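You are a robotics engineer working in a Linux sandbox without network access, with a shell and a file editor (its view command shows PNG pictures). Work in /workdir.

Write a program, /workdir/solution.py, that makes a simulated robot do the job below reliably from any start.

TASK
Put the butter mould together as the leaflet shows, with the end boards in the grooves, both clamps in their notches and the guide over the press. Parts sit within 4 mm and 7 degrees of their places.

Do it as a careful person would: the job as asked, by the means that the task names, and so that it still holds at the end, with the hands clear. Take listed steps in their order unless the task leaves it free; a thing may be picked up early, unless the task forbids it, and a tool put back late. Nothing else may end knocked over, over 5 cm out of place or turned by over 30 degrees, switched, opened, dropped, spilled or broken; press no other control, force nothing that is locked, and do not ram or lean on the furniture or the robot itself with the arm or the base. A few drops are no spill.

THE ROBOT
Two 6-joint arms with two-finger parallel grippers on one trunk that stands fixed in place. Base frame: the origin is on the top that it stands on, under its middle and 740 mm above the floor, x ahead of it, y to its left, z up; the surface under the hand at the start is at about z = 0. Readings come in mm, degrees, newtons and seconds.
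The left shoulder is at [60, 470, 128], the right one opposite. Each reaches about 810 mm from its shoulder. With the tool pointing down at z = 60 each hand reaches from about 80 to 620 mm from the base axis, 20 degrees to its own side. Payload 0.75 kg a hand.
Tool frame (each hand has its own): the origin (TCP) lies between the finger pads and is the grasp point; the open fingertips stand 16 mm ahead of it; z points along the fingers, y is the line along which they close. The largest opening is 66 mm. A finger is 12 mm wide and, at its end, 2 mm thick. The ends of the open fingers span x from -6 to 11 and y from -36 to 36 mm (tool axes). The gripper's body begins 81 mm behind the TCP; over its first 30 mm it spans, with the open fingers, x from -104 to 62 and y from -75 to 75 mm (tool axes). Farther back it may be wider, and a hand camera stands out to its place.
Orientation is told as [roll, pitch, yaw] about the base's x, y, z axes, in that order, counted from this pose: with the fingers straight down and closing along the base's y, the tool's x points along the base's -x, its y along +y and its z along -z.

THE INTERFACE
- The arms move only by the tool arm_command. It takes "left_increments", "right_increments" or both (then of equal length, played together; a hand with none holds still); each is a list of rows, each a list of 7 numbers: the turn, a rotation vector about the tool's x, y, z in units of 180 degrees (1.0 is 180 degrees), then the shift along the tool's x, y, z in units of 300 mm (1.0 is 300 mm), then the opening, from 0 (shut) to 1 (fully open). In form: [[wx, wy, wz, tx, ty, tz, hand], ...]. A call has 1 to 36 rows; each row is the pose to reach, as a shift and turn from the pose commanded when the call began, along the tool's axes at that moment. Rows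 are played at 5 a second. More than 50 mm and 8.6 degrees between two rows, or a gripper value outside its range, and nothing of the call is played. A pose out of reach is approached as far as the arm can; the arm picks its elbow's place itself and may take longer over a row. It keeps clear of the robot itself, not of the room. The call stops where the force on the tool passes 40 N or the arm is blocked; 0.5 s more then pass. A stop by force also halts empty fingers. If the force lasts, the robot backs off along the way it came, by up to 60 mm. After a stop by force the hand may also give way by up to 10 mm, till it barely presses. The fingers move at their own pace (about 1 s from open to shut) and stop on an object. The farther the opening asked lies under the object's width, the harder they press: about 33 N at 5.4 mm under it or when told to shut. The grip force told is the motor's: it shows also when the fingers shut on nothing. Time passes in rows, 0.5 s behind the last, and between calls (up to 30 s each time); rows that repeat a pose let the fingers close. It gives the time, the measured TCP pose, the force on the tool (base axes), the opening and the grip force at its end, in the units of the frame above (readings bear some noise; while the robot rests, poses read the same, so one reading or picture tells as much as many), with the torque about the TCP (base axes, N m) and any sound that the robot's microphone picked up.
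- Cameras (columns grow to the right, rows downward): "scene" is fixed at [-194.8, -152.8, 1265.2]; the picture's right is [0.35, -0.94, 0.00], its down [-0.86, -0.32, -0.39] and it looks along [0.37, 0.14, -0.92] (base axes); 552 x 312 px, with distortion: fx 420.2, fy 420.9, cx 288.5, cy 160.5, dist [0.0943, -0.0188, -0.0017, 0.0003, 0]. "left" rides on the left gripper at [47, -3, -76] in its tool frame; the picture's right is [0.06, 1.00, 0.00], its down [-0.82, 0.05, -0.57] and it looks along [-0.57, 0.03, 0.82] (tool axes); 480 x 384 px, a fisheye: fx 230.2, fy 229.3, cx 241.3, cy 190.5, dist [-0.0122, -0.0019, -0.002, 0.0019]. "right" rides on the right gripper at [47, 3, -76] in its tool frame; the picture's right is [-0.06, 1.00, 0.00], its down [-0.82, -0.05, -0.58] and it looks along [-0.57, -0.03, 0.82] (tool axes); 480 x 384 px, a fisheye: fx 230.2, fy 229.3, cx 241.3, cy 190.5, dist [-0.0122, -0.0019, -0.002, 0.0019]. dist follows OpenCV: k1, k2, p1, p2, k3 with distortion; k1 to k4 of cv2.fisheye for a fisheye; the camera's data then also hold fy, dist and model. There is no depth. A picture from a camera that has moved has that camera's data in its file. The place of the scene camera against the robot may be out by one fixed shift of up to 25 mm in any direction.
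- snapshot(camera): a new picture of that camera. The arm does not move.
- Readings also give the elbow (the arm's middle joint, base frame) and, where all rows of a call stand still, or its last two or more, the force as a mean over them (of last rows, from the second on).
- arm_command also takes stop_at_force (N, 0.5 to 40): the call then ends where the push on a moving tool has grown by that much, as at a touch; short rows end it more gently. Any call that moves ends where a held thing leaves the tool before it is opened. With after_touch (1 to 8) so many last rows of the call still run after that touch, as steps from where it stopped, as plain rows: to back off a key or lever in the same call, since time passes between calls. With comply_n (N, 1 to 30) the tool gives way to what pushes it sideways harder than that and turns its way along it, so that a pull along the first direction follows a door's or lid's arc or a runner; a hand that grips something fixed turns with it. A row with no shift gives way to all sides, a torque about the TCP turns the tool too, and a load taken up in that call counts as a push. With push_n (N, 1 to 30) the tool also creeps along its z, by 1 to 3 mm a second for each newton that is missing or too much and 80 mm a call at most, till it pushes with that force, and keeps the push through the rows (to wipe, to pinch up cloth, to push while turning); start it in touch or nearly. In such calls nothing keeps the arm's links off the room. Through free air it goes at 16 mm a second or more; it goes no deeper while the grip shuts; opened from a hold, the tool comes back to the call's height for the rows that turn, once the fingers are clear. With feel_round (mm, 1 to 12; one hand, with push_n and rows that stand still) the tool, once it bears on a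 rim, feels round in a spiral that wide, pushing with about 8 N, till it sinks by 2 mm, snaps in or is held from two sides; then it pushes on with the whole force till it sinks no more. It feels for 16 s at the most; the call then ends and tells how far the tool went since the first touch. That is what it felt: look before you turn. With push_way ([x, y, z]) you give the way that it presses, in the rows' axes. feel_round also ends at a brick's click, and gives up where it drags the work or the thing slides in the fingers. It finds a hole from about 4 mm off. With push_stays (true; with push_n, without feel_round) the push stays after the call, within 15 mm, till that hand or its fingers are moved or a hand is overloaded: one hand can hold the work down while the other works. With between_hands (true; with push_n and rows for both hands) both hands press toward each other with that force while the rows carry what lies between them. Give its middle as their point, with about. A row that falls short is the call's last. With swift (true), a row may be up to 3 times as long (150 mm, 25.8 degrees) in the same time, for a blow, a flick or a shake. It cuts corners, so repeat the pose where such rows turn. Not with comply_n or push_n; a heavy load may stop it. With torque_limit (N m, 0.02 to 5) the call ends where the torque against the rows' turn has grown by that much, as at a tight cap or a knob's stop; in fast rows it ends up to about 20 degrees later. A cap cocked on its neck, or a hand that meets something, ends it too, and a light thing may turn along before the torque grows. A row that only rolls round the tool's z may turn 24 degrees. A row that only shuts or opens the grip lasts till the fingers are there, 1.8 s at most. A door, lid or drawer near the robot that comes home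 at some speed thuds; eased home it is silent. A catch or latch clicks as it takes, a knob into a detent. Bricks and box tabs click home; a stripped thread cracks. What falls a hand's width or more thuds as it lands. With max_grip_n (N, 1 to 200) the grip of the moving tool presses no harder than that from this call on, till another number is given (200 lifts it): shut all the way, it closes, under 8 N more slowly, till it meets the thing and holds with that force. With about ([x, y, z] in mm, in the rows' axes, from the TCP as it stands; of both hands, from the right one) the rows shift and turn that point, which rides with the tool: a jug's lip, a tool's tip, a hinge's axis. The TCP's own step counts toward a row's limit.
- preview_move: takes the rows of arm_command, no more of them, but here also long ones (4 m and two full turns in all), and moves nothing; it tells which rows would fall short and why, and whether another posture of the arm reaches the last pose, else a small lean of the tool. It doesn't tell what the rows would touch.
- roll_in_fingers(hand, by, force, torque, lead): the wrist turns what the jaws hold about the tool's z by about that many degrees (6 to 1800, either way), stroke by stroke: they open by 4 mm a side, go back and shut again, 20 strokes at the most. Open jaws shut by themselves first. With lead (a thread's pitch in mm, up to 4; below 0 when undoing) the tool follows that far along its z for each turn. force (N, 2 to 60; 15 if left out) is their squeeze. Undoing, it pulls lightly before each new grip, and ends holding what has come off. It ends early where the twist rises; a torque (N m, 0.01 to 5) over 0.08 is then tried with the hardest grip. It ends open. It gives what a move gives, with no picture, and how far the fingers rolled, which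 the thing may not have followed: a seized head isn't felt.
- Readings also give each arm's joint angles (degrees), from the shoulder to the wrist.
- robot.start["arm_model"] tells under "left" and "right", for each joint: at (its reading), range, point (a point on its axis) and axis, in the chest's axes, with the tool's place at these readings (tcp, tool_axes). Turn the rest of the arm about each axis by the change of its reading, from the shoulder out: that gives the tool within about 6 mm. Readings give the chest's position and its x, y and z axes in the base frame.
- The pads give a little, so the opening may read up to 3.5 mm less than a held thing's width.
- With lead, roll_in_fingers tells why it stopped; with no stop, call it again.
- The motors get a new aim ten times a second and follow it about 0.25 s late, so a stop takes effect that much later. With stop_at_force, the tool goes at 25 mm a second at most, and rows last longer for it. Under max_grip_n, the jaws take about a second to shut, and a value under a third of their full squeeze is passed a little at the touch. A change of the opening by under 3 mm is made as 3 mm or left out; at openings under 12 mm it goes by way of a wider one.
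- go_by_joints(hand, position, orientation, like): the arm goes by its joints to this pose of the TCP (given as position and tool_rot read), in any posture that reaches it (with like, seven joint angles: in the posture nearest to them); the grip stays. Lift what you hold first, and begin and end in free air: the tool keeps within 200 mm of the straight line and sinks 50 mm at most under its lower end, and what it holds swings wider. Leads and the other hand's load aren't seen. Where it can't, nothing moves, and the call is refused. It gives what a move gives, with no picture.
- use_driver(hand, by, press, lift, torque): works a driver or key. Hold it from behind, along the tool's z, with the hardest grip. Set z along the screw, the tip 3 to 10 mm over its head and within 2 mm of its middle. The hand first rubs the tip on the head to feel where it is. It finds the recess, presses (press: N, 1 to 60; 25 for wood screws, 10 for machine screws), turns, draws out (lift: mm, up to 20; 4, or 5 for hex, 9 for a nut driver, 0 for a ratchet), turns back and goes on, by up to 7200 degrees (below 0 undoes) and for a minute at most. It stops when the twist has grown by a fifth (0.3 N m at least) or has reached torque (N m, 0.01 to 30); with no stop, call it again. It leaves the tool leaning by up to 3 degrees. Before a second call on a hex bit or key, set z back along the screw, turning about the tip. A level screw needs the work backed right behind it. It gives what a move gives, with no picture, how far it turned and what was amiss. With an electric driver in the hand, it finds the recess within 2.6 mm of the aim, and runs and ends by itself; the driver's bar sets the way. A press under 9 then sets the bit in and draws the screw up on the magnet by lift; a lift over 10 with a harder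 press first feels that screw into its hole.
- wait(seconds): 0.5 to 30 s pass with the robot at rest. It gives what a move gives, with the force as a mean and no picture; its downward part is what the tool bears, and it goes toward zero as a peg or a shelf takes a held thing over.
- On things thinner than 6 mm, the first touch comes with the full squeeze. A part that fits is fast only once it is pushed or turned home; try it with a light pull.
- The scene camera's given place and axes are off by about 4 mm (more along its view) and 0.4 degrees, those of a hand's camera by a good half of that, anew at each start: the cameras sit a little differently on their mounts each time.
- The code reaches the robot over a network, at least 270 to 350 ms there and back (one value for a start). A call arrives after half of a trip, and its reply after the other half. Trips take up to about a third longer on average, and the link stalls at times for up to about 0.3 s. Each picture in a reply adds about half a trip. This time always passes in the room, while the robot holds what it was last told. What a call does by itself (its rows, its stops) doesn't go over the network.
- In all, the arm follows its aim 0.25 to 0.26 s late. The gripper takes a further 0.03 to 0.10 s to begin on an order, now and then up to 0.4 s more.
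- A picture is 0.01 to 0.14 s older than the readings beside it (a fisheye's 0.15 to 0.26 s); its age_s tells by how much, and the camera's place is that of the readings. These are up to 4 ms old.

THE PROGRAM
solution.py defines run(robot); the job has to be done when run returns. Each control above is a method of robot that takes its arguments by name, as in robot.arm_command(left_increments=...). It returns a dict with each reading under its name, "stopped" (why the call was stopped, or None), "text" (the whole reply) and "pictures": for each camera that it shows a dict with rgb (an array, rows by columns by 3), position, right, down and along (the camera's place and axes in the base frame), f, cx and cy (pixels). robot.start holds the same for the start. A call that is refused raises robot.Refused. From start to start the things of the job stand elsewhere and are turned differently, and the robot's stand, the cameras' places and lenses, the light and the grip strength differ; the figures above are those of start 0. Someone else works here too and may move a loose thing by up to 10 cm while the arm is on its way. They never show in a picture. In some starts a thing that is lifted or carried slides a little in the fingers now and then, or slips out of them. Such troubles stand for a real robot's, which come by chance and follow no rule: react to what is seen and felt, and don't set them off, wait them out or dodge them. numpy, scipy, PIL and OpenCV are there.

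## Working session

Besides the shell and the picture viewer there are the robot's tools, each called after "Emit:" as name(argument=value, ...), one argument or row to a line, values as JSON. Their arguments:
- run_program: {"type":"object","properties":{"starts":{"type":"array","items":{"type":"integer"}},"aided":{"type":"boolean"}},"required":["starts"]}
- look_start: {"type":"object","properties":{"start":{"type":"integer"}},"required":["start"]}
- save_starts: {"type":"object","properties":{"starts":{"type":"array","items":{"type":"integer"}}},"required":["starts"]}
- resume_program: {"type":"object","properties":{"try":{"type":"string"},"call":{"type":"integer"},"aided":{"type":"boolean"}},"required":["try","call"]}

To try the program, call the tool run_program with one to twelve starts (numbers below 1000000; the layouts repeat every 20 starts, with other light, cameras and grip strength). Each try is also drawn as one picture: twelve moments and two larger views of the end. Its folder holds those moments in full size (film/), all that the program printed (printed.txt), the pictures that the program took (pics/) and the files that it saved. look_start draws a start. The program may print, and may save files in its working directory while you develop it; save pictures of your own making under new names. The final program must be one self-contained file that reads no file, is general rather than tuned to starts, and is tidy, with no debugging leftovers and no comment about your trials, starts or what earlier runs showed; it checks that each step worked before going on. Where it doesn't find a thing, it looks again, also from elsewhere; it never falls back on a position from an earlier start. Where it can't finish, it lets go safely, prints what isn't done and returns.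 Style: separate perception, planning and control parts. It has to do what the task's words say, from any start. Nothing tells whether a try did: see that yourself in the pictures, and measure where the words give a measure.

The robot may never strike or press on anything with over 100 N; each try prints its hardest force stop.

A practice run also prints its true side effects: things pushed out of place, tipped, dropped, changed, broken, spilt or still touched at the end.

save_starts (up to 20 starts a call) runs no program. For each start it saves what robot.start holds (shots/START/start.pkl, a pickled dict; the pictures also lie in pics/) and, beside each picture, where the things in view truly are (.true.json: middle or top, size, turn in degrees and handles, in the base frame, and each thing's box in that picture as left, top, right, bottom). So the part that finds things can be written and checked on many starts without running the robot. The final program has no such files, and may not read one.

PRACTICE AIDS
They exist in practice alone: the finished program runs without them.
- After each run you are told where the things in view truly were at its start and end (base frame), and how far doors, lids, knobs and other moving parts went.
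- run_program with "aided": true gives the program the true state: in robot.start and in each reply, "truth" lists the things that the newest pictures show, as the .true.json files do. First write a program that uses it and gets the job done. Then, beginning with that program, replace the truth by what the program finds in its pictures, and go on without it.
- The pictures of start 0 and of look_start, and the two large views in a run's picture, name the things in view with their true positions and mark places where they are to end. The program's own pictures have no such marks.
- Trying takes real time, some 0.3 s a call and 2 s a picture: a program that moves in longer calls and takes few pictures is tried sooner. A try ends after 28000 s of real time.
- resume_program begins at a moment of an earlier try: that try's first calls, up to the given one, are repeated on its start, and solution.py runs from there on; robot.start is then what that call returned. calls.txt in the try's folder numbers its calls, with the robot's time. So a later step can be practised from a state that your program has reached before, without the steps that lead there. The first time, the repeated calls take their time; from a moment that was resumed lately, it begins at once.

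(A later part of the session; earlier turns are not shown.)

```bash
cd /workdir; cat src/p7*.py src/p8*.py
```

```text
# ======================================================================================
# Planning: where the parts belong, how to take them, and where the base should stand
# ======================================================================================

@dataclass(frozen=True)
class Handling:
    """How a kind of part is pinched and put in."""

    width: float                                   # between the fingers
    tips: float                                    # height of the fingertips in the part's frame
    angles: tuple                                  # turns about z of the closing line, from the y axis
    entry: float                                   # height over its seat at which it meets the mould
    play: tuple                                    # how exactly it has to arrive, along and across


HANDLING = {"side": Handling(14.0, 52.0, (0, 180), BASE_TOP - SLOT_FLOOR, (0.8, 0.7)),
            "end": Handling(10.0, 45.0, (0, 180), SLOT_FLOOR + SIDE_TOP - BASE_TOP, (0.7, 0.6)),
            "clamp": Handling(14.0, 29.0, (0, 180), CLAMP_LEG + SIDE_TOP - NOTCH_FLOOR, (1.2, 0.8)),
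            "press": Handling(28.0, 76.0, tuple(range(0, 360, 15)), SLOT_FLOOR + SIDE_TOP - BASE_TOP, (0.7, 0.7)),
            "guide": Handling(48.0, 15.0, tuple(a + b for a in (0, 180) for b in range(-45, 46, 15)), 47.0, (1.0, 1.0))}

SEATS = {"side -y": shift(0, -SLOT_Y, SLOT_FLOOR), "side +y": shift(0, SLOT_Y, SLOT_FLOOR) @ turn("z", 180),
         "end -x": shift(-GROOVE_X, 0, BASE_TOP) @ turn("z", 90), "end +x": shift(GROOVE_X, 0, BASE_TOP) @ turn("z", 90),
         "clamp -x": shift(-NOTCH_X, 0, SLOT_FLOOR + NOTCH_FLOOR - CLAMP_LEG) @ turn("z", 90),
         "clamp +x": shift(NOTCH_X, 0, SLOT_FLOOR + NOTCH_FLOOR - CLAMP_LEG) @ turn("z", 90),
         "press": shift(0, 0, BASE_TOP), "guide": shift(0, 0, SLOT_FLOOR + SIDE_TOP - GUIDE_LEG) @ turn("z", 90)}
HOVER, LIFT = 18.0, 32.0


def half_turns(kind):
    """The turns that leave a part looking the same."""
    return [np.eye(4)] if kind == "side" else [np.eye(4), turn("z", 180)]


def seat_error(belief, name, seat):
    """(mm, degrees) between a part and a seat of the base."""
    body = belief[name]
    middle, place = pose(body.shape.middle), belief["base"].frame @ SEATS[seat]
    return min((distance(body.frame @ middle, place @ half @ middle) for half in half_turns(body.kind)),
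               key=lambda error: error[1])


def seated_parts(belief):
    """Which part is in which seat."""
    return {seat: name for seat in SEATS for name in belief.bodies if kind_of(name) == kind_of(seat)
            and np.all(np.array(seat_error(belief, name, seat)) < (3.2, 4.5))}


def seat_frame(belief, seat, seated):
    """Where a part belongs, going by where the parts that take it truly stand."""
    base, frame = belief["base"].frame, SEATS[seat]
    if kind_of(seat) == "side":
        return base @ shift(y=0.2 * np.sign(frame[1, 3])) @ frame

    def top(other, x=0.0):
        body = belief[seated[other]]
        return apply(inverse(base) @ body.frame, (x, 0, body.shape.high[2]))

    near, far = top("side -y", frame[0, 3]), top("side +y", -frame[0, 3])
    middle, yaw = (near + far) / 2, math.degrees(math.atan2(near[0] - far[0], far[1] - near[1]))
    if seat == "press":
        middle[0], yaw = (top("end -x")[0] + top("end +x")[0]) / 2, yaw / 2
    if seat == "guide":
        middle, yaw = (middle * (0, 1, 0) + top("press") * (2, 1, 0)) / 2, 0.0
    return base @ shift(middle[0], middle[1], frame[2, 3]) @ turn("z", yaw) @ pose(rotation=frame[:3, :3])


def pinch(tips, angle, tilt):
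    """The tool's pose with its fingertips at a point, turned about z and tilted about the closing line."""
    return pose(tips) @ turn("z", angle) @ turn("y", tilt) @ DOWN @ shift(z=-FINGERTIP)


def clearance(belief, points, *ignored):
    """The least distance of points from the things, the table, the robot's pole and the leaflet."""
    gaps = [body.shape.gap(apply(inverse(body.frame), points)) for body in belief.others(*ignored)]
    ahead = apply(inverse(belief["mat"].frame), points)[:, 0]
    return min(gaps + [points[:, 2].min(), np.hypot(points[:, 0], points[:, 1]).min() - 50,
                       (175 + 0.6 * points[:, 2] - ahead).min()])


def hand_clearance(belief, tool, opening, *ignored):
    """The room round the fingers; the palm has to keep farther off."""
    fingers = clearance(belief, apply(tool, np.vstack(finger_points(opening))), *ignored)
    return min(fingers, clearance(belief, apply(tool, PALM.skin)) - 8.0)


def strain(arm, tools):
    """What it costs an arm to take these poses; infinite if it can't."""
    joints = [arm.mount.joints(tool) for tool in tools]
    least = min(map(slack, joints))
    return np.inf if least < 4.0 else 40.0 / (least - 2.0) + 0.01 * max(abs(q[5]) for q in joints)


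@dataclass(frozen=True)
class Grasp:
    arm: Arm
    hold: np.ndarray                               # the tool's pose in the part's frame
    width: float
    opening: float


def fitting_opening(belief, name, hold, width):
    """The widest opening with which the fingers can come down round a part; None if there is none."""
    tool, openings = belief[name].frame @ hold, [min(width + room, FULL_OPENING) for room in (40, 24, 16, 11)]
    gaps = [min(hand_clearance(belief, shift(z=up) @ tool, opening, name) for up in (0, 14, 28)) for opening in openings]
    best = int(np.argmax(np.minimum(gaps, 5.0)))
    return openings[best] if gaps[best] > 0.4 else None


def plan_grasp(belief, arms, name, goals):
    """The easiest way to take a part and put it at one of the goals, each (label, frame, entry).

    Returns the grasp, the goal's label and the half turn to put the part in with; None if there is no way.
    """
    body, handling, options = belief[name], HANDLING[kind_of(name)], []
    for arm, angle, tilt in itertools.product(arms, handling.angles, range(-42, 43, 6)):
        hold = pinch((0, 0, handling.tips + 4 * abs(math.sin(math.radians(tilt)))), angle, tilt)
        taking = strain(arm, [shift(z=up) @ body.frame @ hold for up in (0, LIFT + 15)])
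        if taking < np.inf:
            for (label, frame, entry), half in itertools.product(goals, half_turns(body.kind)):
                putting = strain(arm, [frame @ shift(z=up) @ half @ hold for up in (0, entry + HOVER)])
                skew = abs(wrap(angle, 180)) / 45
                options.append((taking / 2 + putting + (tilt / 12) ** 2 + skew, arm, hold, label, half))
    for cost, arm, hold, label, half in sorted(options, key=lambda option: option[0])[:60]:
        opening = fitting_opening(belief, name, hold, handling.width) if cost < np.inf else None
        if opening:
            return Grasp(arm, hold, handling.width, opening), label, half
    return None


def workable(belief, arms, base, seats, tilts):
    """Whether the base would stand firm there, with every seat in reach of the arm on its parts' side."""
    loads = apply(inverse(belief["mat"].frame) @ base, [(x, y, 0) for x in (-68, 68) for y in (-44, 44)])
    if (np.abs(loads[:, :2]) > MAT_HALF).any():
        return False
    for seat in seats:
        handling = HANDLING[kind_of(seat)]
        hover = base @ SEATS[seat] @ shift(z=handling.entry + HOVER)
        arm = arms["left" if kind_of(seat) in ("side", "press") else "right"]
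        angles = (0,) if len(handling.angles) == 2 else (0, -45, 45)
        if not any(arm.mount.joints(hover @ pinch((0, 0, handling.tips), angle, tilt))[2] > 31
                   for angle in angles for tilt in tilts):
            return False
    return True


def plan_base_move(belief, arms):
    """The nearest workable place that the base can be slid to by its rim: (grasp, frame), or None."""
    start = belief["base"].frame
    level = shift(start[0, 3], start[1, 3], MAT_TOP) @ turn("z", heading(start))
    moves = itertools.product(range(-144, 145, 12), range(-144, 145, 12), range(-90, 91, 10))
    moves = sorted(moves, key=lambda move: math.hypot(move[0], move[1], 1.2 * move[2]))
    skin = SHAPES["base"].skin[(np.abs(SHAPES["base"].skin[:, :2]) > (104, 64)).any(1)]
    skin = skin[skin[:, 2] > 8]
    racks = Shape(mat_pieces()[2:], 50.0)

    def room(frame):
        points = apply(frame, skin)
        points[:, 2] = np.clip(points[:, 2], MAT_TOP + 6, None)
        return min(clearance(belief, points, "base", "mat"), racks.gap(apply(inverse(belief["mat"].frame), points)))

    for tilts, margin in (((0, -10, 10), 14.0), ((0, -20, 20), 6.0), ((0, -20, 20, -32, 32), 3.0)):
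        for x, y, yaw in moves:
            goal = shift(x, y) @ level @ turn("z", yaw)
            firm = shift(x=-6) @ goal
            if not workable(belief, arms, firm, (), tilts) or not workable(belief, arms, goal, SEATS, tilts) or room(goal) < margin:
                continue
            if min(map(room, between(level, goal, 8))) < min(4.0, room(level) - 0.5):
                continue
            grasp = rim_grasp(belief, arms, [start] + between(level, goal, 3))
            if grasp:
                return grasp, goal
    return None


def rim_grasp(belief, arms, frames):
    """The easiest pinch of the base's rim, one finger in a slot, that can follow it through the frames."""
    options = []
    for arm, y, x, angle, tilt in itertools.product(arms.values(), (-59, 59), (0, -30, 30), (0, 180), (0, -12, 12)):
        hold = pinch((x, y, SLOT_FLOOR + 2.0 + abs(tilt) / 12), angle, tilt)
        tools = [frame @ hold for frame in frames]
        rolls = [arm.mount.joints(tool)[5] for tool in tools]
        if np.ptp(rolls) < 150:
            cost = strain(arm, tools + [shift(z=50) @ tools[0], shift(z=50) @ tools[-1]])
            options.append((cost + (tilt / 8) ** 2 + abs(x) / 20 + tools[0][0, 3] / 60, arm, hold, tools))
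    for cost, arm, hold, tools in sorted(options, key=lambda option: option[0]):
        if cost < np.inf and all(hand_clearance(belief, tool, 30.0, "base", "mat") > 6.0 for tool in tools):
            return Grasp(arm, hold, 18.0, 30.0)
    return None


# ======================================================================================
# Planning: the job, step by step
# ======================================================================================

class Job:
    def __init__(self, robot):
        start = robot.start
        mounts = {side: HandMount(side, inverse(read_pose(start, side)) @ Camera(side, start["pictures"][side]).told)
                  for side in SIDES}
        self.belief = Belief({"scene": FixedMount(), **mounts})
        self.eyes = Eyes(robot, self.belief)
        self.arms = {side: Arm(robot, side, mounts[side]) for side in SIDES}
        self.camera = None                         # the newest picture of a hand
        self.seated = {}                           # for each filled seat: the part in it

    # ---- getting about

    def hold_of(self, arm):
        """The pose of what an arm holds, in its tool's frame."""
        return arm.mount.lens() @ self.belief.held[arm.side][1]

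    def go(self, arm, goal):
        """Take an arm to a tool pose, passing over everything, with the other arm out of the way."""
        for other in self.arms.values():
            if other is not arm:
                self.park(other)
        self.cross(arm, goal)

    def cross(self, arm, goal):
        name, below = self.belief.held.get(arm.side, [None])[0], FINGERTIP + 4
        if name:
            points = apply(self.hold_of(arm), self.belief[name].shape.corners)
            below = max(-(points @ tool[2, :3]).min() for tool in (arm.tool, goal))
        tops = [apply(body.frame, body.shape.corners)[:, 2].max() for body in self.belief.others(name)]
        near = np.linalg.norm((goal - arm.tool)[:2, 3]) < 20 and distance(arm.tool, goal)[1] < 12
        arm.travel(goal, 0.0 if near else max(tops + [115.0]) + below + 22, 30.0 if name else 42.0)

    def park(self, arm):
        goal = pose(shoulder(arm.side) + (260, 20 * SIDES[arm.side], 110)) @ DOWN
        if distance(arm.tool, goal)[0] > 60:
            self.cross(arm, goal)

    # ---- looking

    def look(self, arm):
        """Take a picture with a hand; tells for each thing in view whether it is where it is believed."""
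        self.camera = self.eyes.picture(arm.side, arm.width)
        arm.joints = arm.mount.joints_of(self.camera.told)
        return self.eyes.track(self.camera)

    def viewpoint(self, spot, range_, swing=0.0, arms=None):
        """An arm and a tool pose from which the hand's camera looks at a spot."""
        options = []
        for arm, tilt, yaw in itertools.product(arms or self.arms.values(), range(0, -41, -10), (0, -30, 30)):
            away = spot - shoulder(arm.side)
            tool = pinch((0, 0, 0), math.degrees(math.atan2(away[1], away[0])) + swing + yaw, tilt)
            tool = pose(spot - apply(tool, (47 - 0.2 * range_, 0, range_ - 76))) @ tool
            if tool[2, 3] > 140:
                options.append((strain(arm, [tool]) + (tilt / 20) ** 2 + abs(yaw) / 30 + np.linalg.norm(away) / 100, arm, tool))
        cost, arm, tool = min(options, key=lambda option: option[0], default=(np.inf, None, None))
        return (arm, tool) if cost < np.inf else None

    def inspect(self, spot, range_=250.0, swing=0.0, arms=None):
        view = self.viewpoint(np.array(spot, float), range_, swing, arms)
        if view is None:
            return {}
        view[0].opening = FULL_OPENING
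        self.go(*view)
        return self.look(view[0])

    def survey(self):
        """Find the mat and what else shows in the scene camera, with the arms out of its way."""
        for arm in self.arms.values():
            self.park(arm)
        for _ in range(3):
            camera = self.eyes.picture("scene")
            if "mat" in self.belief.bodies or self.eyes.find_mat(camera):
                for name in NAMES:
                    if name not in self.belief.bodies:
                        self.eyes.find(camera, name)
                return
        raise Trouble("the mat can't be found")

    def find_again(self, name):
        """Search for a thing: in the newest picture, from the scene camera, then from all round."""
        belief, eyes = self.belief, self.eyes
        last = belief[name].middle if name in belief.bodies else None
        if last is not None and self.camera is not None and eyes.find(self.camera, name, last, 150.0):
            return
        for arm in self.arms.values():
            self.park(arm)
        if eyes.find(eyes.picture("scene"), name):
            return
        spots = [apply(belief["mat"].frame, (x, y, 0)) for y in (0, -270, 270) for x in (-90, 90)]
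        for spot in ([] if last is None else [last]) + spots:
            if self.inspect(spot, 290.0) and eyes.find(self.camera, name):
                return
        raise Trouble(f"the {name} can't be found")

    def disturb(self, name):
        """Allow that a touch has shifted a thing; for a part in the mould, the whole mould."""
        belief = self.belief
        mould = ["base", *self.seated.values()]
        if name not in mould:
            belief.loosen([name], spread(1.5, 1.5))
            return
        belief.loosen(mould, spread((1.2, 1.2, 0.3), (0.25, 0.25, 0.7)))
        for part in mould[1:]:
            belief.loosen([part], spread((0.4, 0.4, 0.1), 0.15))

    # ---- taking and letting go

    def approach(self, name, plan):
        """Bring a hand over a thing and see it there. plan() gives the grasp first, with whatever else."""
        for _ in range(5):
            if name not in self.belief.bodies:
                self.find_again(name)
            planned = plan()
            if planned is None:
                raise Trouble(f"there is no way to take the {name}")
            grasp, believed = planned[0], self.belief[name].frame
            grasp.arm.opening = FULL_OPENING
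            self.go(grasp.arm, self.above(name, grasp, 34.0))
            if not self.look(grasp.arm).get(name):
                self.find_again(name)
            elif np.all(np.array(distance(believed, self.belief[name].frame)) < 12.0):
                return planned
        raise Trouble(f"the {name} can't be seen well enough")

    def above(self, name, grasp, gap=None):
        """The tool's pose for a grasp, or with the fingertips a gap over the thing."""
        body = self.belief[name]
        tool = body.frame @ grasp.hold
        rise = 0.0 if gap is None else apply(body.frame, body.shape.corners)[:, 2].max() + gap - apply(tool, (0, 0, FINGERTIP))[2]
        return grasp.arm.raised(tool, rise) if rise > 0 else tool

    def take(self, name, grasp):
        """From over a thing: come down round it and shut the fingers on it."""
        arm, belief = grasp.arm, self.belief
        arm.opening = grasp.opening
        arm.move(self.above(name, grasp, 12.0))
        if not self.look(arm).get(name):
            raise Trouble(f"the {name} is no longer under the hand")
        if np.linalg.norm((self.above(name, grasp) - arm.tool)[:2, 3]) > 2.0:
            arm.move(self.above(name, grasp, 8.0))
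        goal = self.above(name, grasp)
        for _ in range(4):
            arm.move(goal, 6.0)
            miss = inverse(goal) @ arm.tool
            if np.all(np.abs(miss[:3, 3]) < (2.5, 1.0, 1.2)) and distance(goal, arm.tool)[1] < 0.7:
                break
        if np.abs(miss[:3, 3]).max() > 5.0:
            raise Trouble(f"the fingers don't get down round the {name}")
        grip = inverse(arm.tool) @ belief[name].frame
        arm.set_opening(0.0)
        if not -5.0 < arm.width - grasp.width < 2.5:
            raise Trouble(f"the fingers have shut to {arm.width:.0f} mm, not on the {name}")
        belief.held[arm.side] = (name, inverse(arm.mount.lens()) @ shift(y=-(grip @ grasp.hold)[1, 3]) @ grip)
        roll = 1.5 if kind_of(name) in ("press", "guide") else 0.3
        belief.put(name, belief[name].frame, spread((0.7, 1.0, 0.8), (roll, 0.7, 1.0), arm.tool))

    def let_go(self, arm, room=11.0):
        """Open the fingers a little and draw them up off whatever is between them."""
        belief = self.belief
        arm.relax()
        if arm.side in belief.held:
            name, frame = belief.held[arm.side][0], arm.tool @ self.hold_of(arm)
            del belief.held[arm.side]
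            belief.put(name, frame, spread(1.5, 1.5))
            self.eyes.firm.discard(name)
        arm.set_opening(min(max(arm.width + room, arm.opening), FULL_OPENING))
        arm.move(arm.raised(arm.tool, 42.0), 7.0)
        arm.opening = FULL_OPENING

    # ---- the base

    def settle_base(self):
        """See that the base stands firmly on the mat and in reach; if not, slide it there."""
        belief = self.belief
        for _ in range(4):
            if "base" not in belief.bodies:
                self.find_again("base")
            if not self.inspect(belief["base"].middle + (30, 0, 0), 270.0).get("base"):
                self.find_again("base")
            elif workable(belief, self.arms, belief["base"].frame, SEATS, (0, -18, 18)):
                return
            else:
                self.slide_base()
        raise Trouble("the base can't be brought to a good place")

    def slide_base(self):
        grasp, goal = self.approach("base", lambda: plan_base_move(self.belief, self.arms))
        arm = grasp.arm
        self.take("base", grasp)
        goal = goal @ inverse(self.hold_of(arm))
        arm.follow(arm.line(arm.tool, shift(z=2.0) @ goal, 5.0) + [arm.mount.joints(goal)])
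        arm.move(goal, 2.0)
        self.let_go(arm, 9.0)
        self.belief.loosen(["base"], spread(3.0, 3.0))

    # ---- the parts

    def fit_part(self, name):
        """Take a part and put it into a free seat of its kind."""
        belief, kind = self.belief, kind_of(name)
        seated = self.seated
        seats = [seat for seat in SEATS if kind_of(seat) == kind and seat not in seated]

        def plan():
            goals = [(seat, seat_frame(belief, seat, seated), HANDLING[kind].entry) for seat in seats]
            return plan_grasp(belief, self.arms.values(), name, goals)

        grasp, seat, half = self.approach(name, plan)
        arm = grasp.arm
        self.take(name, grasp)
        arm.move(arm.raised(arm.tool, LIFT), 6.0)
        self.check_hold(arm, name)
        self.put_in(arm, name, lambda: seat_frame(belief, seat, seated) @ half)
        self.disturb("base")
        self.look(arm)
        print("depth", apply(inverse(seat_frame(belief, seat, seated)) @ belief[name].frame, [(-50, 0, 0), (50, 0, 0)]).ravel())
        self.let_go(arm)
        frame = seat_frame(belief, seat, seated) @ half
        belief.attach(name, frame, "base", spread((0.5, 0.5, 0.2), (0.4, 0.1, 0.3), frame))
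        self.eyes.firm.add(name)
        seated[seat] = name
        arm.move(arm.raised(arm.tool, 15.0))
        self.look(arm)
        print(f"{name}: %.1f mm and %.1f degrees from its seat" % seat_error(belief, name, seat))

    def check_hold(self, arm, name):
        verdict = self.look(arm)
        if arm.width < HANDLING[kind_of(name)].width - 6.0:
            raise Trouble(f"the {name} has slipped out")
        return verdict

    def put_in(self, arm, name, place):
        """Line a held part up over its place (a function that gives its frame) and lower it home."""
        handling, shape = HANDLING[kind_of(name)], self.belief[name].shape
        corners = np.array([(x, y, 0) for x in shape.corners[:, 0][[shape.corners[:, 0].argmin(), shape.corners[:, 0].argmax()]]
                            for y in (shape.low[1], shape.high[1])])

        def tool(height):
            return place() @ shift(z=height) @ inverse(self.hold_of(arm))

        def offsets():
            return apply(inverse(place()) @ arm.tool @ self.hold_of(arm), corners) - corners

        self.go(arm, arm.raised(tool(handling.entry + HOVER), 8.0))
        self.check_hold(arm, name)
        for _ in range(5):
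            arm.move(tool(handling.entry + 12.0), 4.0)
            self.check_hold(arm, name)
            for height in (9.0, 8.0, 7.0, 6.0, 6.0, 6.0, 6.0):
                arm.move(tool(handling.entry + height), 3.0)
                if np.all(np.abs(offsets()[:, :2]).max(0) < handling.play):
                    break
            inside = max(handling.entry - 7.0, 2.5)
            press = tool(inside - 3.5)
            arm.move(press, 2.0, touching=True)
            for size in (1.5, 2.5, 3.5, 4.5):
                if offsets()[:, 2].mean() < inside:
                    break
                arm.wiggle(press, place(), size)
            if offsets()[:, 2].mean() < inside:
                for push in (3.0, 8.0, 14.0):
                    if offsets()[:, 2].mean() > 2.0 or push < 4.0:
                        arm.move(tool(-push), 4.0, touching=True)
                if offsets()[:, 2].mean() < 2.8:
                    return
            arm.move(tool(handling.entry + HOVER), 5.0)
            self.disturb("base")
            self.belief.loosen([name], spread((1.0, 0.3, 1.5), (0.3, 2.0, 0.5), arm.tool))
        raise Trouble(f"the {name} doesn't go in")

    def run(self):
        self.survey()
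        self.settle_base()
        for name in NAMES[2:]:
            self.fit_part(name)
        for arm in self.arms.values():
            self.park(arm)


def run(robot):
    try:
        Job(robot).run()
    except Trouble as trouble:
        print("Not done:", trouble)
```

```bash
cd /workdir; cat src/wrap.py src/dev.py src/replay.py src/t_find.py src/t_plan.py src/viewer.py
```

```text
# ---- development wrapper
import pickle, time, traceback
_run = run
class _Log:
    def __init__(s, robot): s.r = robot; s.start = robot.start; s.log = [("start", {}, robot.start)]; s.Refused = robot.Refused; s.t = 0
    def __getattr__(s, k):
        def f(**kw):
            r = getattr(s.r, k)(**kw); s.log.append((k, kw, r)); s.t = r.get("time", s.t)
            if r.get("stopped") or "out of reach" in r.get("text", ""): print("   TEXT", r["text"][:300].replace("\n", " | "))
            return r
        return f
def _trace(L):
    np.set_printoptions(precision=1, suppress=True, linewidth=200)
    look, follow, opening = Job.look, Arm.follow, Arm.set_opening
    def tlook(self, arm):
        before = arm.tool; v = look(self, arm); B = self.belief
        L.views.append((len(L.log) - 1, B.save(), arm.width))
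        h = ""
        if arm.side in B.held:
            n = B.held[arm.side][0]; g = inverse(self.hold_of(arm)); h = f"hold {g[:3,3]} {Rotation.from_matrix((g@inverse(DOWN))[:3,:3]).as_euler('xyz',degrees=True)}"
        print(f"  #{len(L.log)-1} v{len(L.views)-1} t{L.t:.0f} look {arm.side} d{twist_between(before,arm.tool)[:3]}", " ".join((k if x else k.upper()).replace(" ","") for k, x in v.items()), h, flush=True)
        return v
    def tfollow(self, path, touching=False):
        follow(self, path, touching); t = twist_between(self.mount.tool(path[-1]), self.tool); r = L.log[-1][2]
        print(f"    #{len(L.log)-1} {self.side[0]} n{len(path)}{'T' if touching else ''} at{self.tool[:3,3]} miss{t[:3]}{np.degrees(t[3:])} F{np.array(r[self.side+'_wrist_force'])} w{self.width}", flush=True)
    def topen(self, o):
        opening(self, o); print(f"    #{len(L.log)-1} opening {o:.0f} -> {self.width} f{L.log[-1][2][self.side+'_gripper_force']} at{self.tool[:3,3]}")
    Job.look, Arm.follow, Arm.set_opening = tlook, tfollow, topen
    for name in ("fit_part", "find_again", "slide_base", "put_in", "take", "stand_up", "set_aside", "recover"):
        if hasattr(Job, name):
            def make(name, f):
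                def g(self, *a, **k):
                    print("==", name, [x for x in a if isinstance(x, str)], flush=True); return f(self, *a, **k)
                return g
            setattr(Job, name, make(name, getattr(Job, name)))
def run(robot):
    L = _Log(robot); L.views = []; _trace(L)
    try:
        _run(L)
    except Exception:
        traceback.print_exc(file=__import__("sys").stdout)
    finally:
        if type(robot).__name__ != "Replay": pickle.dump((L.log, L.views), open("log.pkl", "wb"))
import sys,time,pickle,json,glob; sys.path.insert(0,'/workdir/src')
from viewer import grid,lab,pics
for _f in sorted(glob.glob('/workdir/src/p[0-9]_*.py')): exec(compile(open(_f).read(),_f,'exec'))
np.set_printoptions(linewidth=220,suppress=True,precision=2)
KIND={'butter mould base':'base','long mould side':'side','mould end board':'end','mould clamp':'clamp','butter press':'press','press guide':'guide','butter mould board':'mat'}
def truth_frames(things):
    out={}; n={}
    for t in sorted(things,key=lambda t:abs(t['centre'][1])):
        k=KIND.get(t['name'])
        if not k: continue
        n[k]=n.get(k,0)+1; name=k+(' %d'%n[k] if k in('side','end','clamp') else '')
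        yaw=t['yaw']+(90 if k in('end','clamp','guide','mat') else 0)
        F=shift(*t['centre'])@turn('z',yaw)
        if t['tilt']>45: F=F@turn('x',t['tilt'])
        out[name]=F@shift(z=-(11.5 if k=='mat' else SHAPES[k].high[2]/2))
    return out
def shot(n):
    s=pickle.load(open(f'/workdir/shots/{n}/start.pkl','rb')); return s,truth_frames(json.load(open(f'/workdir/shots/{n}/pics/000_scene.true.json'))['things'])
def overlay(cam,bodies,S=2,rgb=None):
    im=cv2.resize(np.ascontiguousarray(np.clip(cam.rgb if rgb is None else rgb,0,255)[...,::-1].astype(np.uint8)),None,fx=S,fy=S,interpolation=cv2.INTER_CUBIC)
    m=cv2.resize(cam.usable,None,fx=S,fy=S,interpolation=cv2.INTER_NEAREST); im[m==0]=im[m==0]*.75+[30,0,30]
    for b in bodies:
        o=Outline(cam,b,bodies)
        if o.count:
            o.search(cam,3)
            for p,m in zip(o.pixels,o.match()): cv2.circle(im,(int((p[0]+.5)*S),int((p[1]+.5)*S)),1,(255,0,0) if m>.5 else (0,0,255),-1)
    return im
class Run:
        s.log,s.views=pickle.load(open(f'/workdir/runs/{path}/log.pkl','rb')); s.start=s.log[0][2]
        class R: start=s.start
        s.job=Job(R); s.B=s.job.belief
    def cam(s,v):
        i,saved,w=s.views[v]; s.B.restore(saved); (name,p),=s.log[i][2]['pictures'].items()
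        c=Camera(name,p); keep=s.B.save(); s.job.eyes.prepare(c,w); s.B.restore(keep); s.B.aim(c); return c
    def things(s,i):
        while 'truth' not in s.log[i][2]: i-=1
        t=s.log[i][2]['truth']; return t['things'] if isinstance(t,dict) else t
    def show(s,vs,out='/workdir/view/a.png',n=2,S=2,crop=(40,0,440,310)):
        ims=[]
        for v in vs:
            c=s.cam(v); im=overlay(c,s.B.others(),S)[crop[1]*S:crop[3]*S,crop[0]*S:crop[2]*S][::-1,::-1]; ims.append(lab(im,v))
        cv2.imwrite(out,grid(ims,n))
def pe(F): return np.r_[F[:3,3],Rotation.from_matrix(F[:3,:3]).as_euler('xyz',degrees=True)]
def sd(B,n): return np.sqrt(np.diag(B.doubt)[B.rows[n]])*[1,1,1,57.3,57.3,57.3]
exec(open('/workdir/src/dev.py').read())
np.set_printoptions(precision=1)
def old_events(r):
    ev=[]; shut={'left':False,'right':False}; vi={v[0]:k for k,v in enumerate(r.views)}; last=None
    for i,(k,kw,rep) in enumerate(r.log):
        if k=='snapshot':
            if kw['camera']=='scene': ev.append(('scene',i))
            else: ev.append(('look',i,kw['camera'],r.views[vi[i]][2],vi[i]))
        elif k=='arm_command':
            s='left' if 'left_increments' in kw else 'right'; o=kw[s+'_increments'][-1][6]
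            if (o==0)!=shut[s]:
                shut[s]=o==0; ev.append(('grab' if o==0 else 'release',i-1,s))
    return ev
def reading(r,i,s):
    while s+'_position' not in r.log[i][2]: i-=1
    return joint_angles(s,read_pose(r.log[i][2],s))
def truth_of(r,i,B,name):
    """nearest true thing of that kind (after removing the mat's offset)"""
    th=r.things(i); c=[t for t in th if KIND.get(t['name'])==kind_of(name)]
    mat=[t for t in r.things(0) if KIND.get(t['name'])=='mat'][0]
    M=shift(*mat['centre'][:2])@turn('z',wrap(mat['yaw']+90,180)); G=M@inverse(shift(*B['mat'].frame[:2,3])@turn('z',heading(B['mat'].frame)))
    p=apply(G@B[name].frame,(0,0,B[name].shape.high[2]/2))
    if not c: return None
    t=min(c,key=lambda t:np.linalg.norm(t['centre']-p)); return p-t['centre'],lean(B[name].frame),t['tilt']
def replay(path,stop=999,verbose=True,hook=None):
    r=Run(path); E=r.job.eyes; B=r.B; out=[]; cam=None
    for e in old_events(r):
        if e[0]=='scene':
            c=Camera('scene',r.log[e[1]][2]['pictures']['scene']); B.aim(c)
            if 'mat' not in B.bodies:
                E.find_mat(c)
                for n in NAMES:
                    if n not in B.bodies: E.find(c,n)
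                old=r.views[0][1][0]
                if 'clamp 1' in old and 'clamp 2' in B.bodies and np.linalg.norm(old['clamp 1'][:3,3]-B['clamp 1'].frame[:3,3])>40:
                    a,b=B['clamp 1'].frame,B['clamp 2'].frame; B.put('clamp 1',b,spread(3,3)); B.put('clamp 2',a,spread(3,3))
        elif e[0]=='look':
            _,i,s,w,v=e
            if v>stop: break
            t0=time.process_time(); cam=Camera(s,r.log[i][2]['pictures'][s]); E.prepare(cam,w); B.aim(cam); m=B.mounts[s]; q=m.joints_of(cam.told); T=m.tool(q)
            held=B.held.get(s,[None])[0]
            near=min(B.others('mat',held),key=lambda b:np.linalg.norm((b.middle-T[:3,3])[:2])-(90 if b.name=='base' else 0)*(not np.any([x[0]=='grab' for x in old_events(r) if i<x[1]<i+9]) or v<6 and not E.seated and abs(T[1,3])<130)).name
            wanted='base' if (held or near in E.group('base')) else near
            if held and np.linalg.norm((B['base'].middle-T[:3,3])[:2])>100: wanted=None
            before=inverse(B['mat'].frame)@T
            ver=E.track(cam,wanted)
            if wanted and not ver.get(wanted,True) and len(E.group(wanted))==1:
                print('   refind',wanted,E.find(cam,wanted,B[wanted].middle,150.)); ver=E.track(cam,wanted)
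            d=twist_between(before,inverse(B['mat'].frame)@m.tool(q))
            out.append((i,B.save(),w))
            if verbose:
                tx=''
                for n in [x for x in (wanted,held) if x]:
                    t=truth_of(r,i,B,n)
                    if t: tx+=f' |{n} <{E.last.get(n)}> {t[0]} {t[1]:.1f}/{t[2]}'
                if held: g=inverse(m.lens()@B.held[s][1]); tx+=f' hold{pe(g@inverse(DOWN))}'
                print(f'v{v} {s[0]} {time.process_time()-t0:.1f}s d{d[:3]}{np.degrees(d[3:])}',' '.join(k.upper().replace(' ','') for k,x in ver.items() if not x),tx,flush=True)
            if hook: hook(r,v,cam)
        elif e[0]=='grab':
            s=e[2]; T=B.mounts[s].tool(reading(r,e[1],s)); name=min(B.others('mat'),key=lambda b:b.shape.gap(apply(inverse(b.frame)@T,[(0,0,10)]),300)).name
            hold=inverse(B[name].frame)@T
            if name!='base': hold=pose((0,0,hold[2,3]+(hold[:3,:3]@[0,0,16])[2]))@pose(rotation=hold[:3,:3])@shift(z=-16)
            E.grab(s,name,T,hold); print('grab',name)
        elif e[0]=='release':
            s=e[2]; name=B.held[s][0]; E.release(s,B.mounts[s].tool(reading(r,e[1],s)))
            if name=='base':
                F=B['base'].frame; B.put('base',shift(F[0,3],F[1,3],MAT_TOP-0.5)@turn('z',heading(F)),spread((3,3,.7),(.5,.5,3)))
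            else:
                seat=min((x for x in SEATS if kind_of(x)==kind_of(name)),key=lambda x:seat_error(B,name,x)[0]); err=seat_error(B,name,seat); print('release',name,seat,np.array(err))
                if err[0]>8: break
                F=seat_frame(B,seat,E.seated); F=min((F@h for h in half_turns(kind_of(name))),key=lambda G:distance(G,B[name].frame)[1])
                E.disturb(); E.seat(name,seat,F)
    r.views=out; pickle.dump(out,open(f'/workdir/view/{path}.views','wb')); return r
if __name__=='__main__': replay(sys.argv[1],int(sys.argv[2]) if len(sys.argv)>2 else 999)
exec(open('src/dev.py').read())
def read(r,side): return pose(r[side+'_position'],Rotation.from_euler('xyz',r[side+'_tool_rot'],degrees=True).as_matrix())@DOWN
def report(B,T):
    out=''; M=B['mat'].frame@inverse(T['mat'])
    for k in NAMES[1:]:
        if k in('side 1','side 2','end 1','end 2'): continue
        if k not in B.bodies: out+=f' {k[0]}:--'; continue
        b=B[k]; t=min((M@T[j] for j in T if kind_of(j)==b.kind),key=lambda f:np.linalg.norm(apply(f,b.shape.middle)-b.middle))
        out+=' %s:%.0f/%.0f%s'%(k[0],np.linalg.norm(apply(t,b.shape.middle)-b.middle),wrap(heading(t)-heading(b.frame),180),'L' if abs(lean(t)-lean(b.frame))>45 else '')
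    return 'mat%s %.1f'%((B['mat'].frame-T['mat'])[:2,3].round(),heading(B['mat'].frame)-heading(T['mat']))+out
ims=[]
for n in [int(a) for a in sys.argv[1:]] or range(20):
    s,T=shot(n); t0=time.time()
    cams={k:Camera(k,p) for k,p in s['pictures'].items()}
    B=Belief({'scene':FixedMount(),**{k:HandMount(k,inverse(read(s,k))@cams[k].told) for k in SIDES}}); E=Eyes(None,B)
    if not E.find_mat(cams['scene']): print(n,'NO MAT'); continue
    for k in('base','press','guide','clamp 1','clamp 2'): E.find(cams['scene'],k)
    r=report(B,T); t1=time.time(); V=''
    for k in SIDES:
        E.prepare(cams[k],66); v=E.track(cams[k]); V+=' '+k[0]+':'+','.join(j[0] if x else j[0].upper() for j,x in v.items())
    print(n,r,'|',report(B,T),V,'%.0f+%.0fs'%(t1-t0,time.time()-t1),flush=True)
    if len(sys.argv)>1:
        for k in cams: B.aim(cams[k])
        ims+=[cv2.resize(overlay(cams[k],B.others()),(640,512) if k!='scene' else (905,512),interpolation=cv2.INTER_AREA)[:,-772 if k=='scene' else 0:][:,:640] for k in('scene','left','right')]
if ims: cv2.imwrite('view/a.png',grid(ims,3))
exec(open('src/dev.py').read())
class Rb: pass
for n in [int(a) for a in sys.argv[1:]] or range(20):
    s,T=shot(n); t0=time.time(); r=Rb(); r.start=s
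    B=Belief({k:HandMount(k,np.eye(4)) for k in SIDES}); arms={k:Arm(r,k,B.mounts[k]) for k in SIDES}
    for k,f in T.items(): B.put(k,f,spread(1,1))
    out=''
    if not workable(B,arms,T['base'],SEATS,(0,-14,14)):
        p=plan_base_move(B,arms)
        if not p: print(n,'no base move'); continue
        g,goal=p; out+='%s%s->%s %.0fmm %.0fdeg yaw %.0f'%(g.arm.side[0],T['base'][:2,3].round(),goal[:2,3].round(),*distance(T['base'],goal),wrap(heading(goal),180)); B['base'].frame=goal
    t1=time.time(); seated={}
    for name in NAMES[2:]:
        if name not in B.bodies or lean(B[name].frame)>45: out+=' (skip)'; continue
        p=plan_grasp(B,arms.values(),name,[(k,seat_frame(B,k,seated),HANDLING[kind_of(k)].entry) for k in SEATS if kind_of(k)==kind_of(name) and k not in seated])
        if not p: out+=' NONE:'+name; break
        g,seat,half=p; f=seat_frame(B,seat,seated)@half; q=g.arm.mount.joints(shift(z=HANDLING[kind_of(name)].entry+HOVER)@f@g.hold)
        out+=' %s%s:t%.0f,o%.0f,e%.0f'%(name[0],g.arm.side[0].upper(),180-lean(g.hold),g.opening,q[2]); B[name].frame=f; seated[seat]=name
    print(n,out,'%.1f+%.1f'%(t1-t0,time.time()-t1),flush=True)
import cv2, numpy as np, pickle
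def fish_proj(P,c):
    r=np.hypot(P[...,0],P[...,1])+1e-12; th=np.arctan2(r,P[...,2]); k=c['dist']
    d=th*(1+k[0]*th**2+k[1]*th**4+k[2]*th**6+k[3]*th**8)
    return np.stack([c['cx']+c['f']*d*P[...,0]/r,c['cy']+c['fy']*d*P[...,1]/r],-1)
def virt(c,px,f=600,W=700,H=520,flip=True,img=None):
    """pinhole view aimed at pixel px"""
    x=(px[0]-c['cx'])/c['f']; y=(px[1]-c['cy'])/c['fy']; th=np.hypot(x,y)+1e-9
    z=np.array([np.sin(th)*x/th,np.sin(th)*y/th,np.cos(th)])
    xa=np.array([1.,0,0]); xa-=z*(xa@z); xa/=np.linalg.norm(xa); ya=np.cross(z,xa)
    if flip: xa=-xa; ya=-ya
    u,v=np.meshgrid(np.arange(W)-W/2,np.arange(H)-H/2)
    P=u[...,None]*xa+v[...,None]*ya+f*z
    m=fish_proj(P,c).astype(np.float32)
    return cv2.remap(c['rgb'][...,::-1].copy() if img is None else img,m[...,0],m[...,1],cv2.INTER_CUBIC)
def pics(path):
    L=pickle.load(open(path,'rb')); out=[]; last=None
    for r in L:
        if r is None: continue
        if 'left_position' in r: last=r
        for k,p in r['pictures'].items():
            p=dict(p); p['name']=k; p['read']=last; out.append(p)
    return out
def grid(ims,n):
    while len(ims)%n: ims=ims+[np.zeros_like(ims[0])]
    return np.vstack([np.hstack(ims[i:i+n]) for i in range(0,len(ims),n)])
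def lab(im,t):
    im=im.copy(); cv2.putText(im,str(t),(5,22),0,0.7,(0,0,255),2); return im
```

```bash
cd /workdir; ls runs runs/009_start4 runs/009_start4/film; ls runs/*.png 2>/dev/null; head -c 6000 runs/009_start4/printed.txt
```

```text
runs:
002_start10
003_start10
004_start10
005_start10
006_start10
007_start10
008_start15
009_start1
009_start15
009_start4

runs/009_start4:
calls.txt
film
film.png
log.pkl
pics
printed.txt
solution.py

runs/009_start4/film:
00_0s.png
01_27s.png
02_51s.png
03_78s.png
04_106s.png
05_134s.png
06_171s.png
07_221s.png
08_283s.png
09_354s.png
10_444s.png
11_540s.png
    #1 l n18 at[320.1 450.7 239.3] miss[0.1 0.7 1.3][-0.8 -0.1  0.1] F[ 6.9 -0.7  4.2] w66.0
    #2 r n17 at[ 318.  -451.4  239.4] miss[-2.  -1.4  1.4][ 0.7 -0.1  0. ] F[6.  0.8 4.6] w66.0
    #4 l n18 at[194.1  88.4 207.2] miss[-2.6  0.4 -6.2][ 1.1 -0.6 -0.2] F[-1.8  7.2 -3.6] w66.0
  #5 v0 t19 look left d[-11.    2.3  -2. ] mat SIDE1 side2 end1 end2 clamp2 clamp1 press base guide 
== slide_base []
    #6 l n10 at[211.9  98.   89.7] miss[ 1.7 -2.3  2.1][ 0.2 -0.3  0.5] F[ 0.1 -1.6  4.5] w66.0
  #7 v1 t24 look left d[ 1.5  2.4 -0.4] mat SIDE1 side2 base clamp1 clamp2 guide 
== take ['base']
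    #8 l n3 at[211.8  98.1  67.2] miss[ 0.7 -1.3  1.2][-0.4 -0.  -0.4] F[ 0.9 -1.9  4. ] w30.1
  #9 v2 t27 look left d[-0.5 -0.5  0. ] mat SIDE1 base clamp1 guide 
    #10 l n4 at[210.3 100.9  43.8] miss[-0.5  1.4 -0.3][-0.4  0.1  0.2] F[ 0.6 -1.9  4.4] w30.1
    #11 l n1 at[209.6 101.3  42.4] miss[-1.1  1.9 -1.7][ 0.5 -0.  -0.1] F[-3.1  8.  -1.3] w30.1
    #12 l n1 at[210.3 101.5  42.6] miss[-0.5  2.1 -1.5][ 0.5  0.  -0.2] F[-3.9  6.6  0.3] w30.1
    #13 l n1 at[211.2 100.   43.1] miss[ 0.4  0.5 -0.9][0.  0.2 0.3] F[-1.2  3.4  0.3] w30.1
    #14 opening 0 -> 18.0 f32.9 at[211.5  99.4  43.3]
    #15 l n22 at[254.4 106.9  43. ] miss[-9.8 -0.6 -0.1][ 0.3  0.6 -2.8] F[-8.2  9.   4.8] w18.0
    #16 l n8 at[254.8 106.6  42.7] miss[-9.4 -0.9 -0.3][ 0.8  0.8 -2. ] F[-14.8  15.5  10.3] w18.3
    #18 opening 27 -> 27.3 f0.5 at[265.6 107.7  44.8]
    #19 l n7 at[276.1 108.7  88. ] miss[10.5  1.   1.3][-1.  -0.6  3. ] F[ 0.6 -0.6 -5.6] w27.3
    #20 l n12 at[255.9  84.7 212.5] miss[ 2.2 -0.7 -0.2][-0.1 -0.3  1. ] F[ 0.3 -0.7 -4.4] w66.0
  #21 v3 t52 look left d[-0.6 -0.3  1.3] mat side1 side2 end1 end2 clamp1 clamp2 press guide base 
== slide_base []
    #22 l n11 at[256.6 105.9  85.7] miss[ 2.  -0.9  1.2][-0.2 -0.2  0.4] F[ 1.3 -1.6  3.9] w66.0
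  #23 v4 t56 look left d[0.3 0.6 0.2] mat SIDE1 base clamp1 press guide 
== take ['base']
    #24 l n3 at[255.8 106.7  63.8] miss[ 1.3 -0.2  0.1][-0.4 -0.1  0.2] F[ 0.8 -0.7  3.6] w30.1
  #25 v5 t58 look left d[-0.2  0.1 -0.1] mat SIDE1 base guide 
    #26 l n4 at[254.3 107.   44.8] miss[-0.   0.2  1.4][-0.1  0.1 -0.2] F[ 1.9 -0.5  2.6] w30.1
    #27 l n1 at[253.8 107.3  42.5] miss[-0.5  0.5 -0.9][ 0.3 -0.3 -0. ] F[-0.8  1.8  2.2] w30.1
    #28 opening 0 -> 18.0 f32.6 at[253.4 107.   42.4]
    #29 l n11 at[251.1 106.5  42.3] miss[-5.2 -1.8 -0.7][ 0.2  0.5 -2.7] F[-1.  -1.3  4.5] w18.0
    #30 l n7 at[254.  107.5  42.4] miss[-2.3 -0.9 -0.7][0.  0.2 0.4] F[ 0.4 -3.8  5.3] w18.0
    #32 opening 27 -> 27.0 f0.0 at[257.5 109.3  42.6]
    #33 l n7 at[261.1 112.3  86.1] miss[3.6 3.1 1.5][-0.  -0.3  1.7] F[ 0.1  0.6 -5.4] w27.0
    #34 l n13 at[263.6  85.7 212.6] miss[ 1.3  1.1 -0.4][-0.1  0.   0.6] F[ 0.6 -1.3 -3.9] w66.0
  #35 v6 t78 look left d[-0.8 -0.8  1. ] mat side1 side2 end1 clamp1 clamp2 press guide base 
== fit_part ['side 1']
    #36 l n11 at[273.1 181.2 136.2] miss[ 0.1 -1.1  0.8][-0.1  0.2  0.1] F[ 0.3 -0.5  2.7] w66.0
  #37 v7 t82 look left d[ 0.4  0.5 -0.4] mat side1 side2 base press 
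== take ['side 1']
    #38 l n3 at[274.4 181.  114.3] miss[ 1.4 -1.1  1. ][ 0.1 -0.2  0. ] F[ 0.7 -0.5  4.9] w53.9
  #39 v8 t85 look left d[-0.2  0.1 -0.2] mat side1 side2 base press 
    #40 l n6 at[272.2 181.1  79.3] miss[-0.9 -1.1  0.3][-0.  -0.  -0.5] F[ 0.2 -0.8  4.3] w53.9
    #41 l n1 at[273.1 182.5  78.5] miss[-0.   0.3 -0.5][-0.  -0.   0.3] F[ 0.8 -1.9  4.3] w53.9
    #42 opening 0 -> 13.3 f33.2 at[273.2 182.6  77.1]
    #43 l n6 at[273.  184.7 107.4] miss[-0.2  2.1 -1.6][-0.2  0.5  0.2] F[ 0.6 -0.9 -6.4] w13.3
  #44 v9 t94 look left d[-0.4 -0.1  0. ] mat side2 base clamp2 press side1 hold [ 0.4  1.1 66.2] [   0.1    0.5 -179.5]
== put_in ['side 1']
    #45 l n20 at[253.6  89.7 124.5] miss[-0.3 -0.7 -0.9][ 0.3 -0.4  0.1] F[ 0.7 -1.4  3. ] w13.3
  #46 v10 t100 look left d[0.4 0.2 0.3] mat side2 end1 base side1 hold [ 0.4  0.9 66.4] [   0.2    0.5 -179.4]
    #47 l n4 at[254.3  89.8 113.1] miss[ 1.  -0.9  1.3][ 0.1 -0.1 -0.5] F[-0.2 -1.3  3.5] w13.3
  #48 v11 t102 look left d[-0.2 -0.1 -0.2] mat side2 end1 base side1 hold [ 0.4  1.  66.5] [   0.2    0.5 -179.4]
    #49 l n2 at[254.3  91.  109.1] miss[1.2 0.4 0. ][0.3 0.2 0.5] F[-0.2 -1.6  2.9] w13.3
    #50 l n2 at[252.4  90.9 106. ] miss[-0.8  0.3 -2. ][ 0.3  0.1 -0.1] F[ 1.3 -1.5  2.2] w13.3
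    #51 l n1 at[253.5  90.8 105.7] miss[ 0.3  0.2 -1.3][ 0.1  0.1 -0.2] F[-0.3 -1.3  1.5] w13.3
    #52 l n1 at[253.5  90.4 105.5] miss[ 0.3 -0.2 -0.5][ 0.   0.2 -0.1] F[ 0.5 -0.6  1. ] w13.3
    #53 l n8T at[253.5  91.1  91.7] miss[0.1 0.5 1.7][-0.4 -0.2  0.1] F[ 0.  -0.8  2.5] w13.3
    #54 l n1T at[253.5  91.1  91.2] miss[0.  0.5 3.2][-0.4 -0.2  0.1] F[-3.8  4.8  3.5] w13.3
  #55 v12 t112 look left d[-0.3 -0.2  0.1] mat side2 end1 base side1 hold [ 0.4  0.9 66.6] [   0.2    0.5 -179.4]
depth [-50.2   0.    0.2  49.8   0.2  -0. ]
    #57 opening 24 -> 24.2 f0.0 at[253.4  90.9  91.6]
    #58 l n6 at[252.7  92.8 135.4] miss[-0.7  1.9  1.8][-0.5 -0.3  0.1] F[-0.1 -0.8 -5.3] w24.2
    #59 l n2 at[252.6  92.9 150.7] miss[-0.2  0.1  0.4][-0.  -0.1  0. ] F[ 0.8 -0.3 -5.5] w66.0
  #60 v13 t119 look left d[-0.3 -0.3 -0.2] mat side1 side2 end1 end2 base press guide 
side 1: 0.1 mm and 0.1 degrees from its seat
== fit_part ['side 2']
    #61 l n12 at[273.5 254.9 137. ] miss[ 0.8 -2.3  1.7][-0.5 -0.1 -0.1] F[ 1.2 -0.1  3.9] w66.0
  #62 v14 t124 look left d[-0.2  0.5  0. ] mat side1 side2 base press 
== take ['side 2']
    #63 l n3 at[273.4 257.2 112.5] miss[ 0.5 -0.2 -0.8][-0.   0.   0.1] F[0.9 0.1 3.6] w53.9
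  #64 v15 t126 look left d[-0.3 -0.1  0.3] mat side1 side2 BASE press 
    #65 l n6 at[274.  256.3  80.3] miss[ 1.  -0.9  1.1][-0.1 -0.1 -0.2] F[ 0.2 -0.7  4. ] w53.9
    #66 opening 0 -> 13.3 f33.7 at[273.7 256.2  79. ]
    #67 l n6 at[272.1 258.3 110.9] miss[-1.6  2.1 -0. ][ 0.2  0.2 -0.1] F[ 1.2 -0.6 -7.3] w13.3
  #68 v16 t134 look left d[-0.1  0.   0.2] mat SIDE1 base clamp1 clamp2 guide side2 hold [-0.2 -0.5 67.9] [-0.1 -0.5 -0.2]
== pu
```

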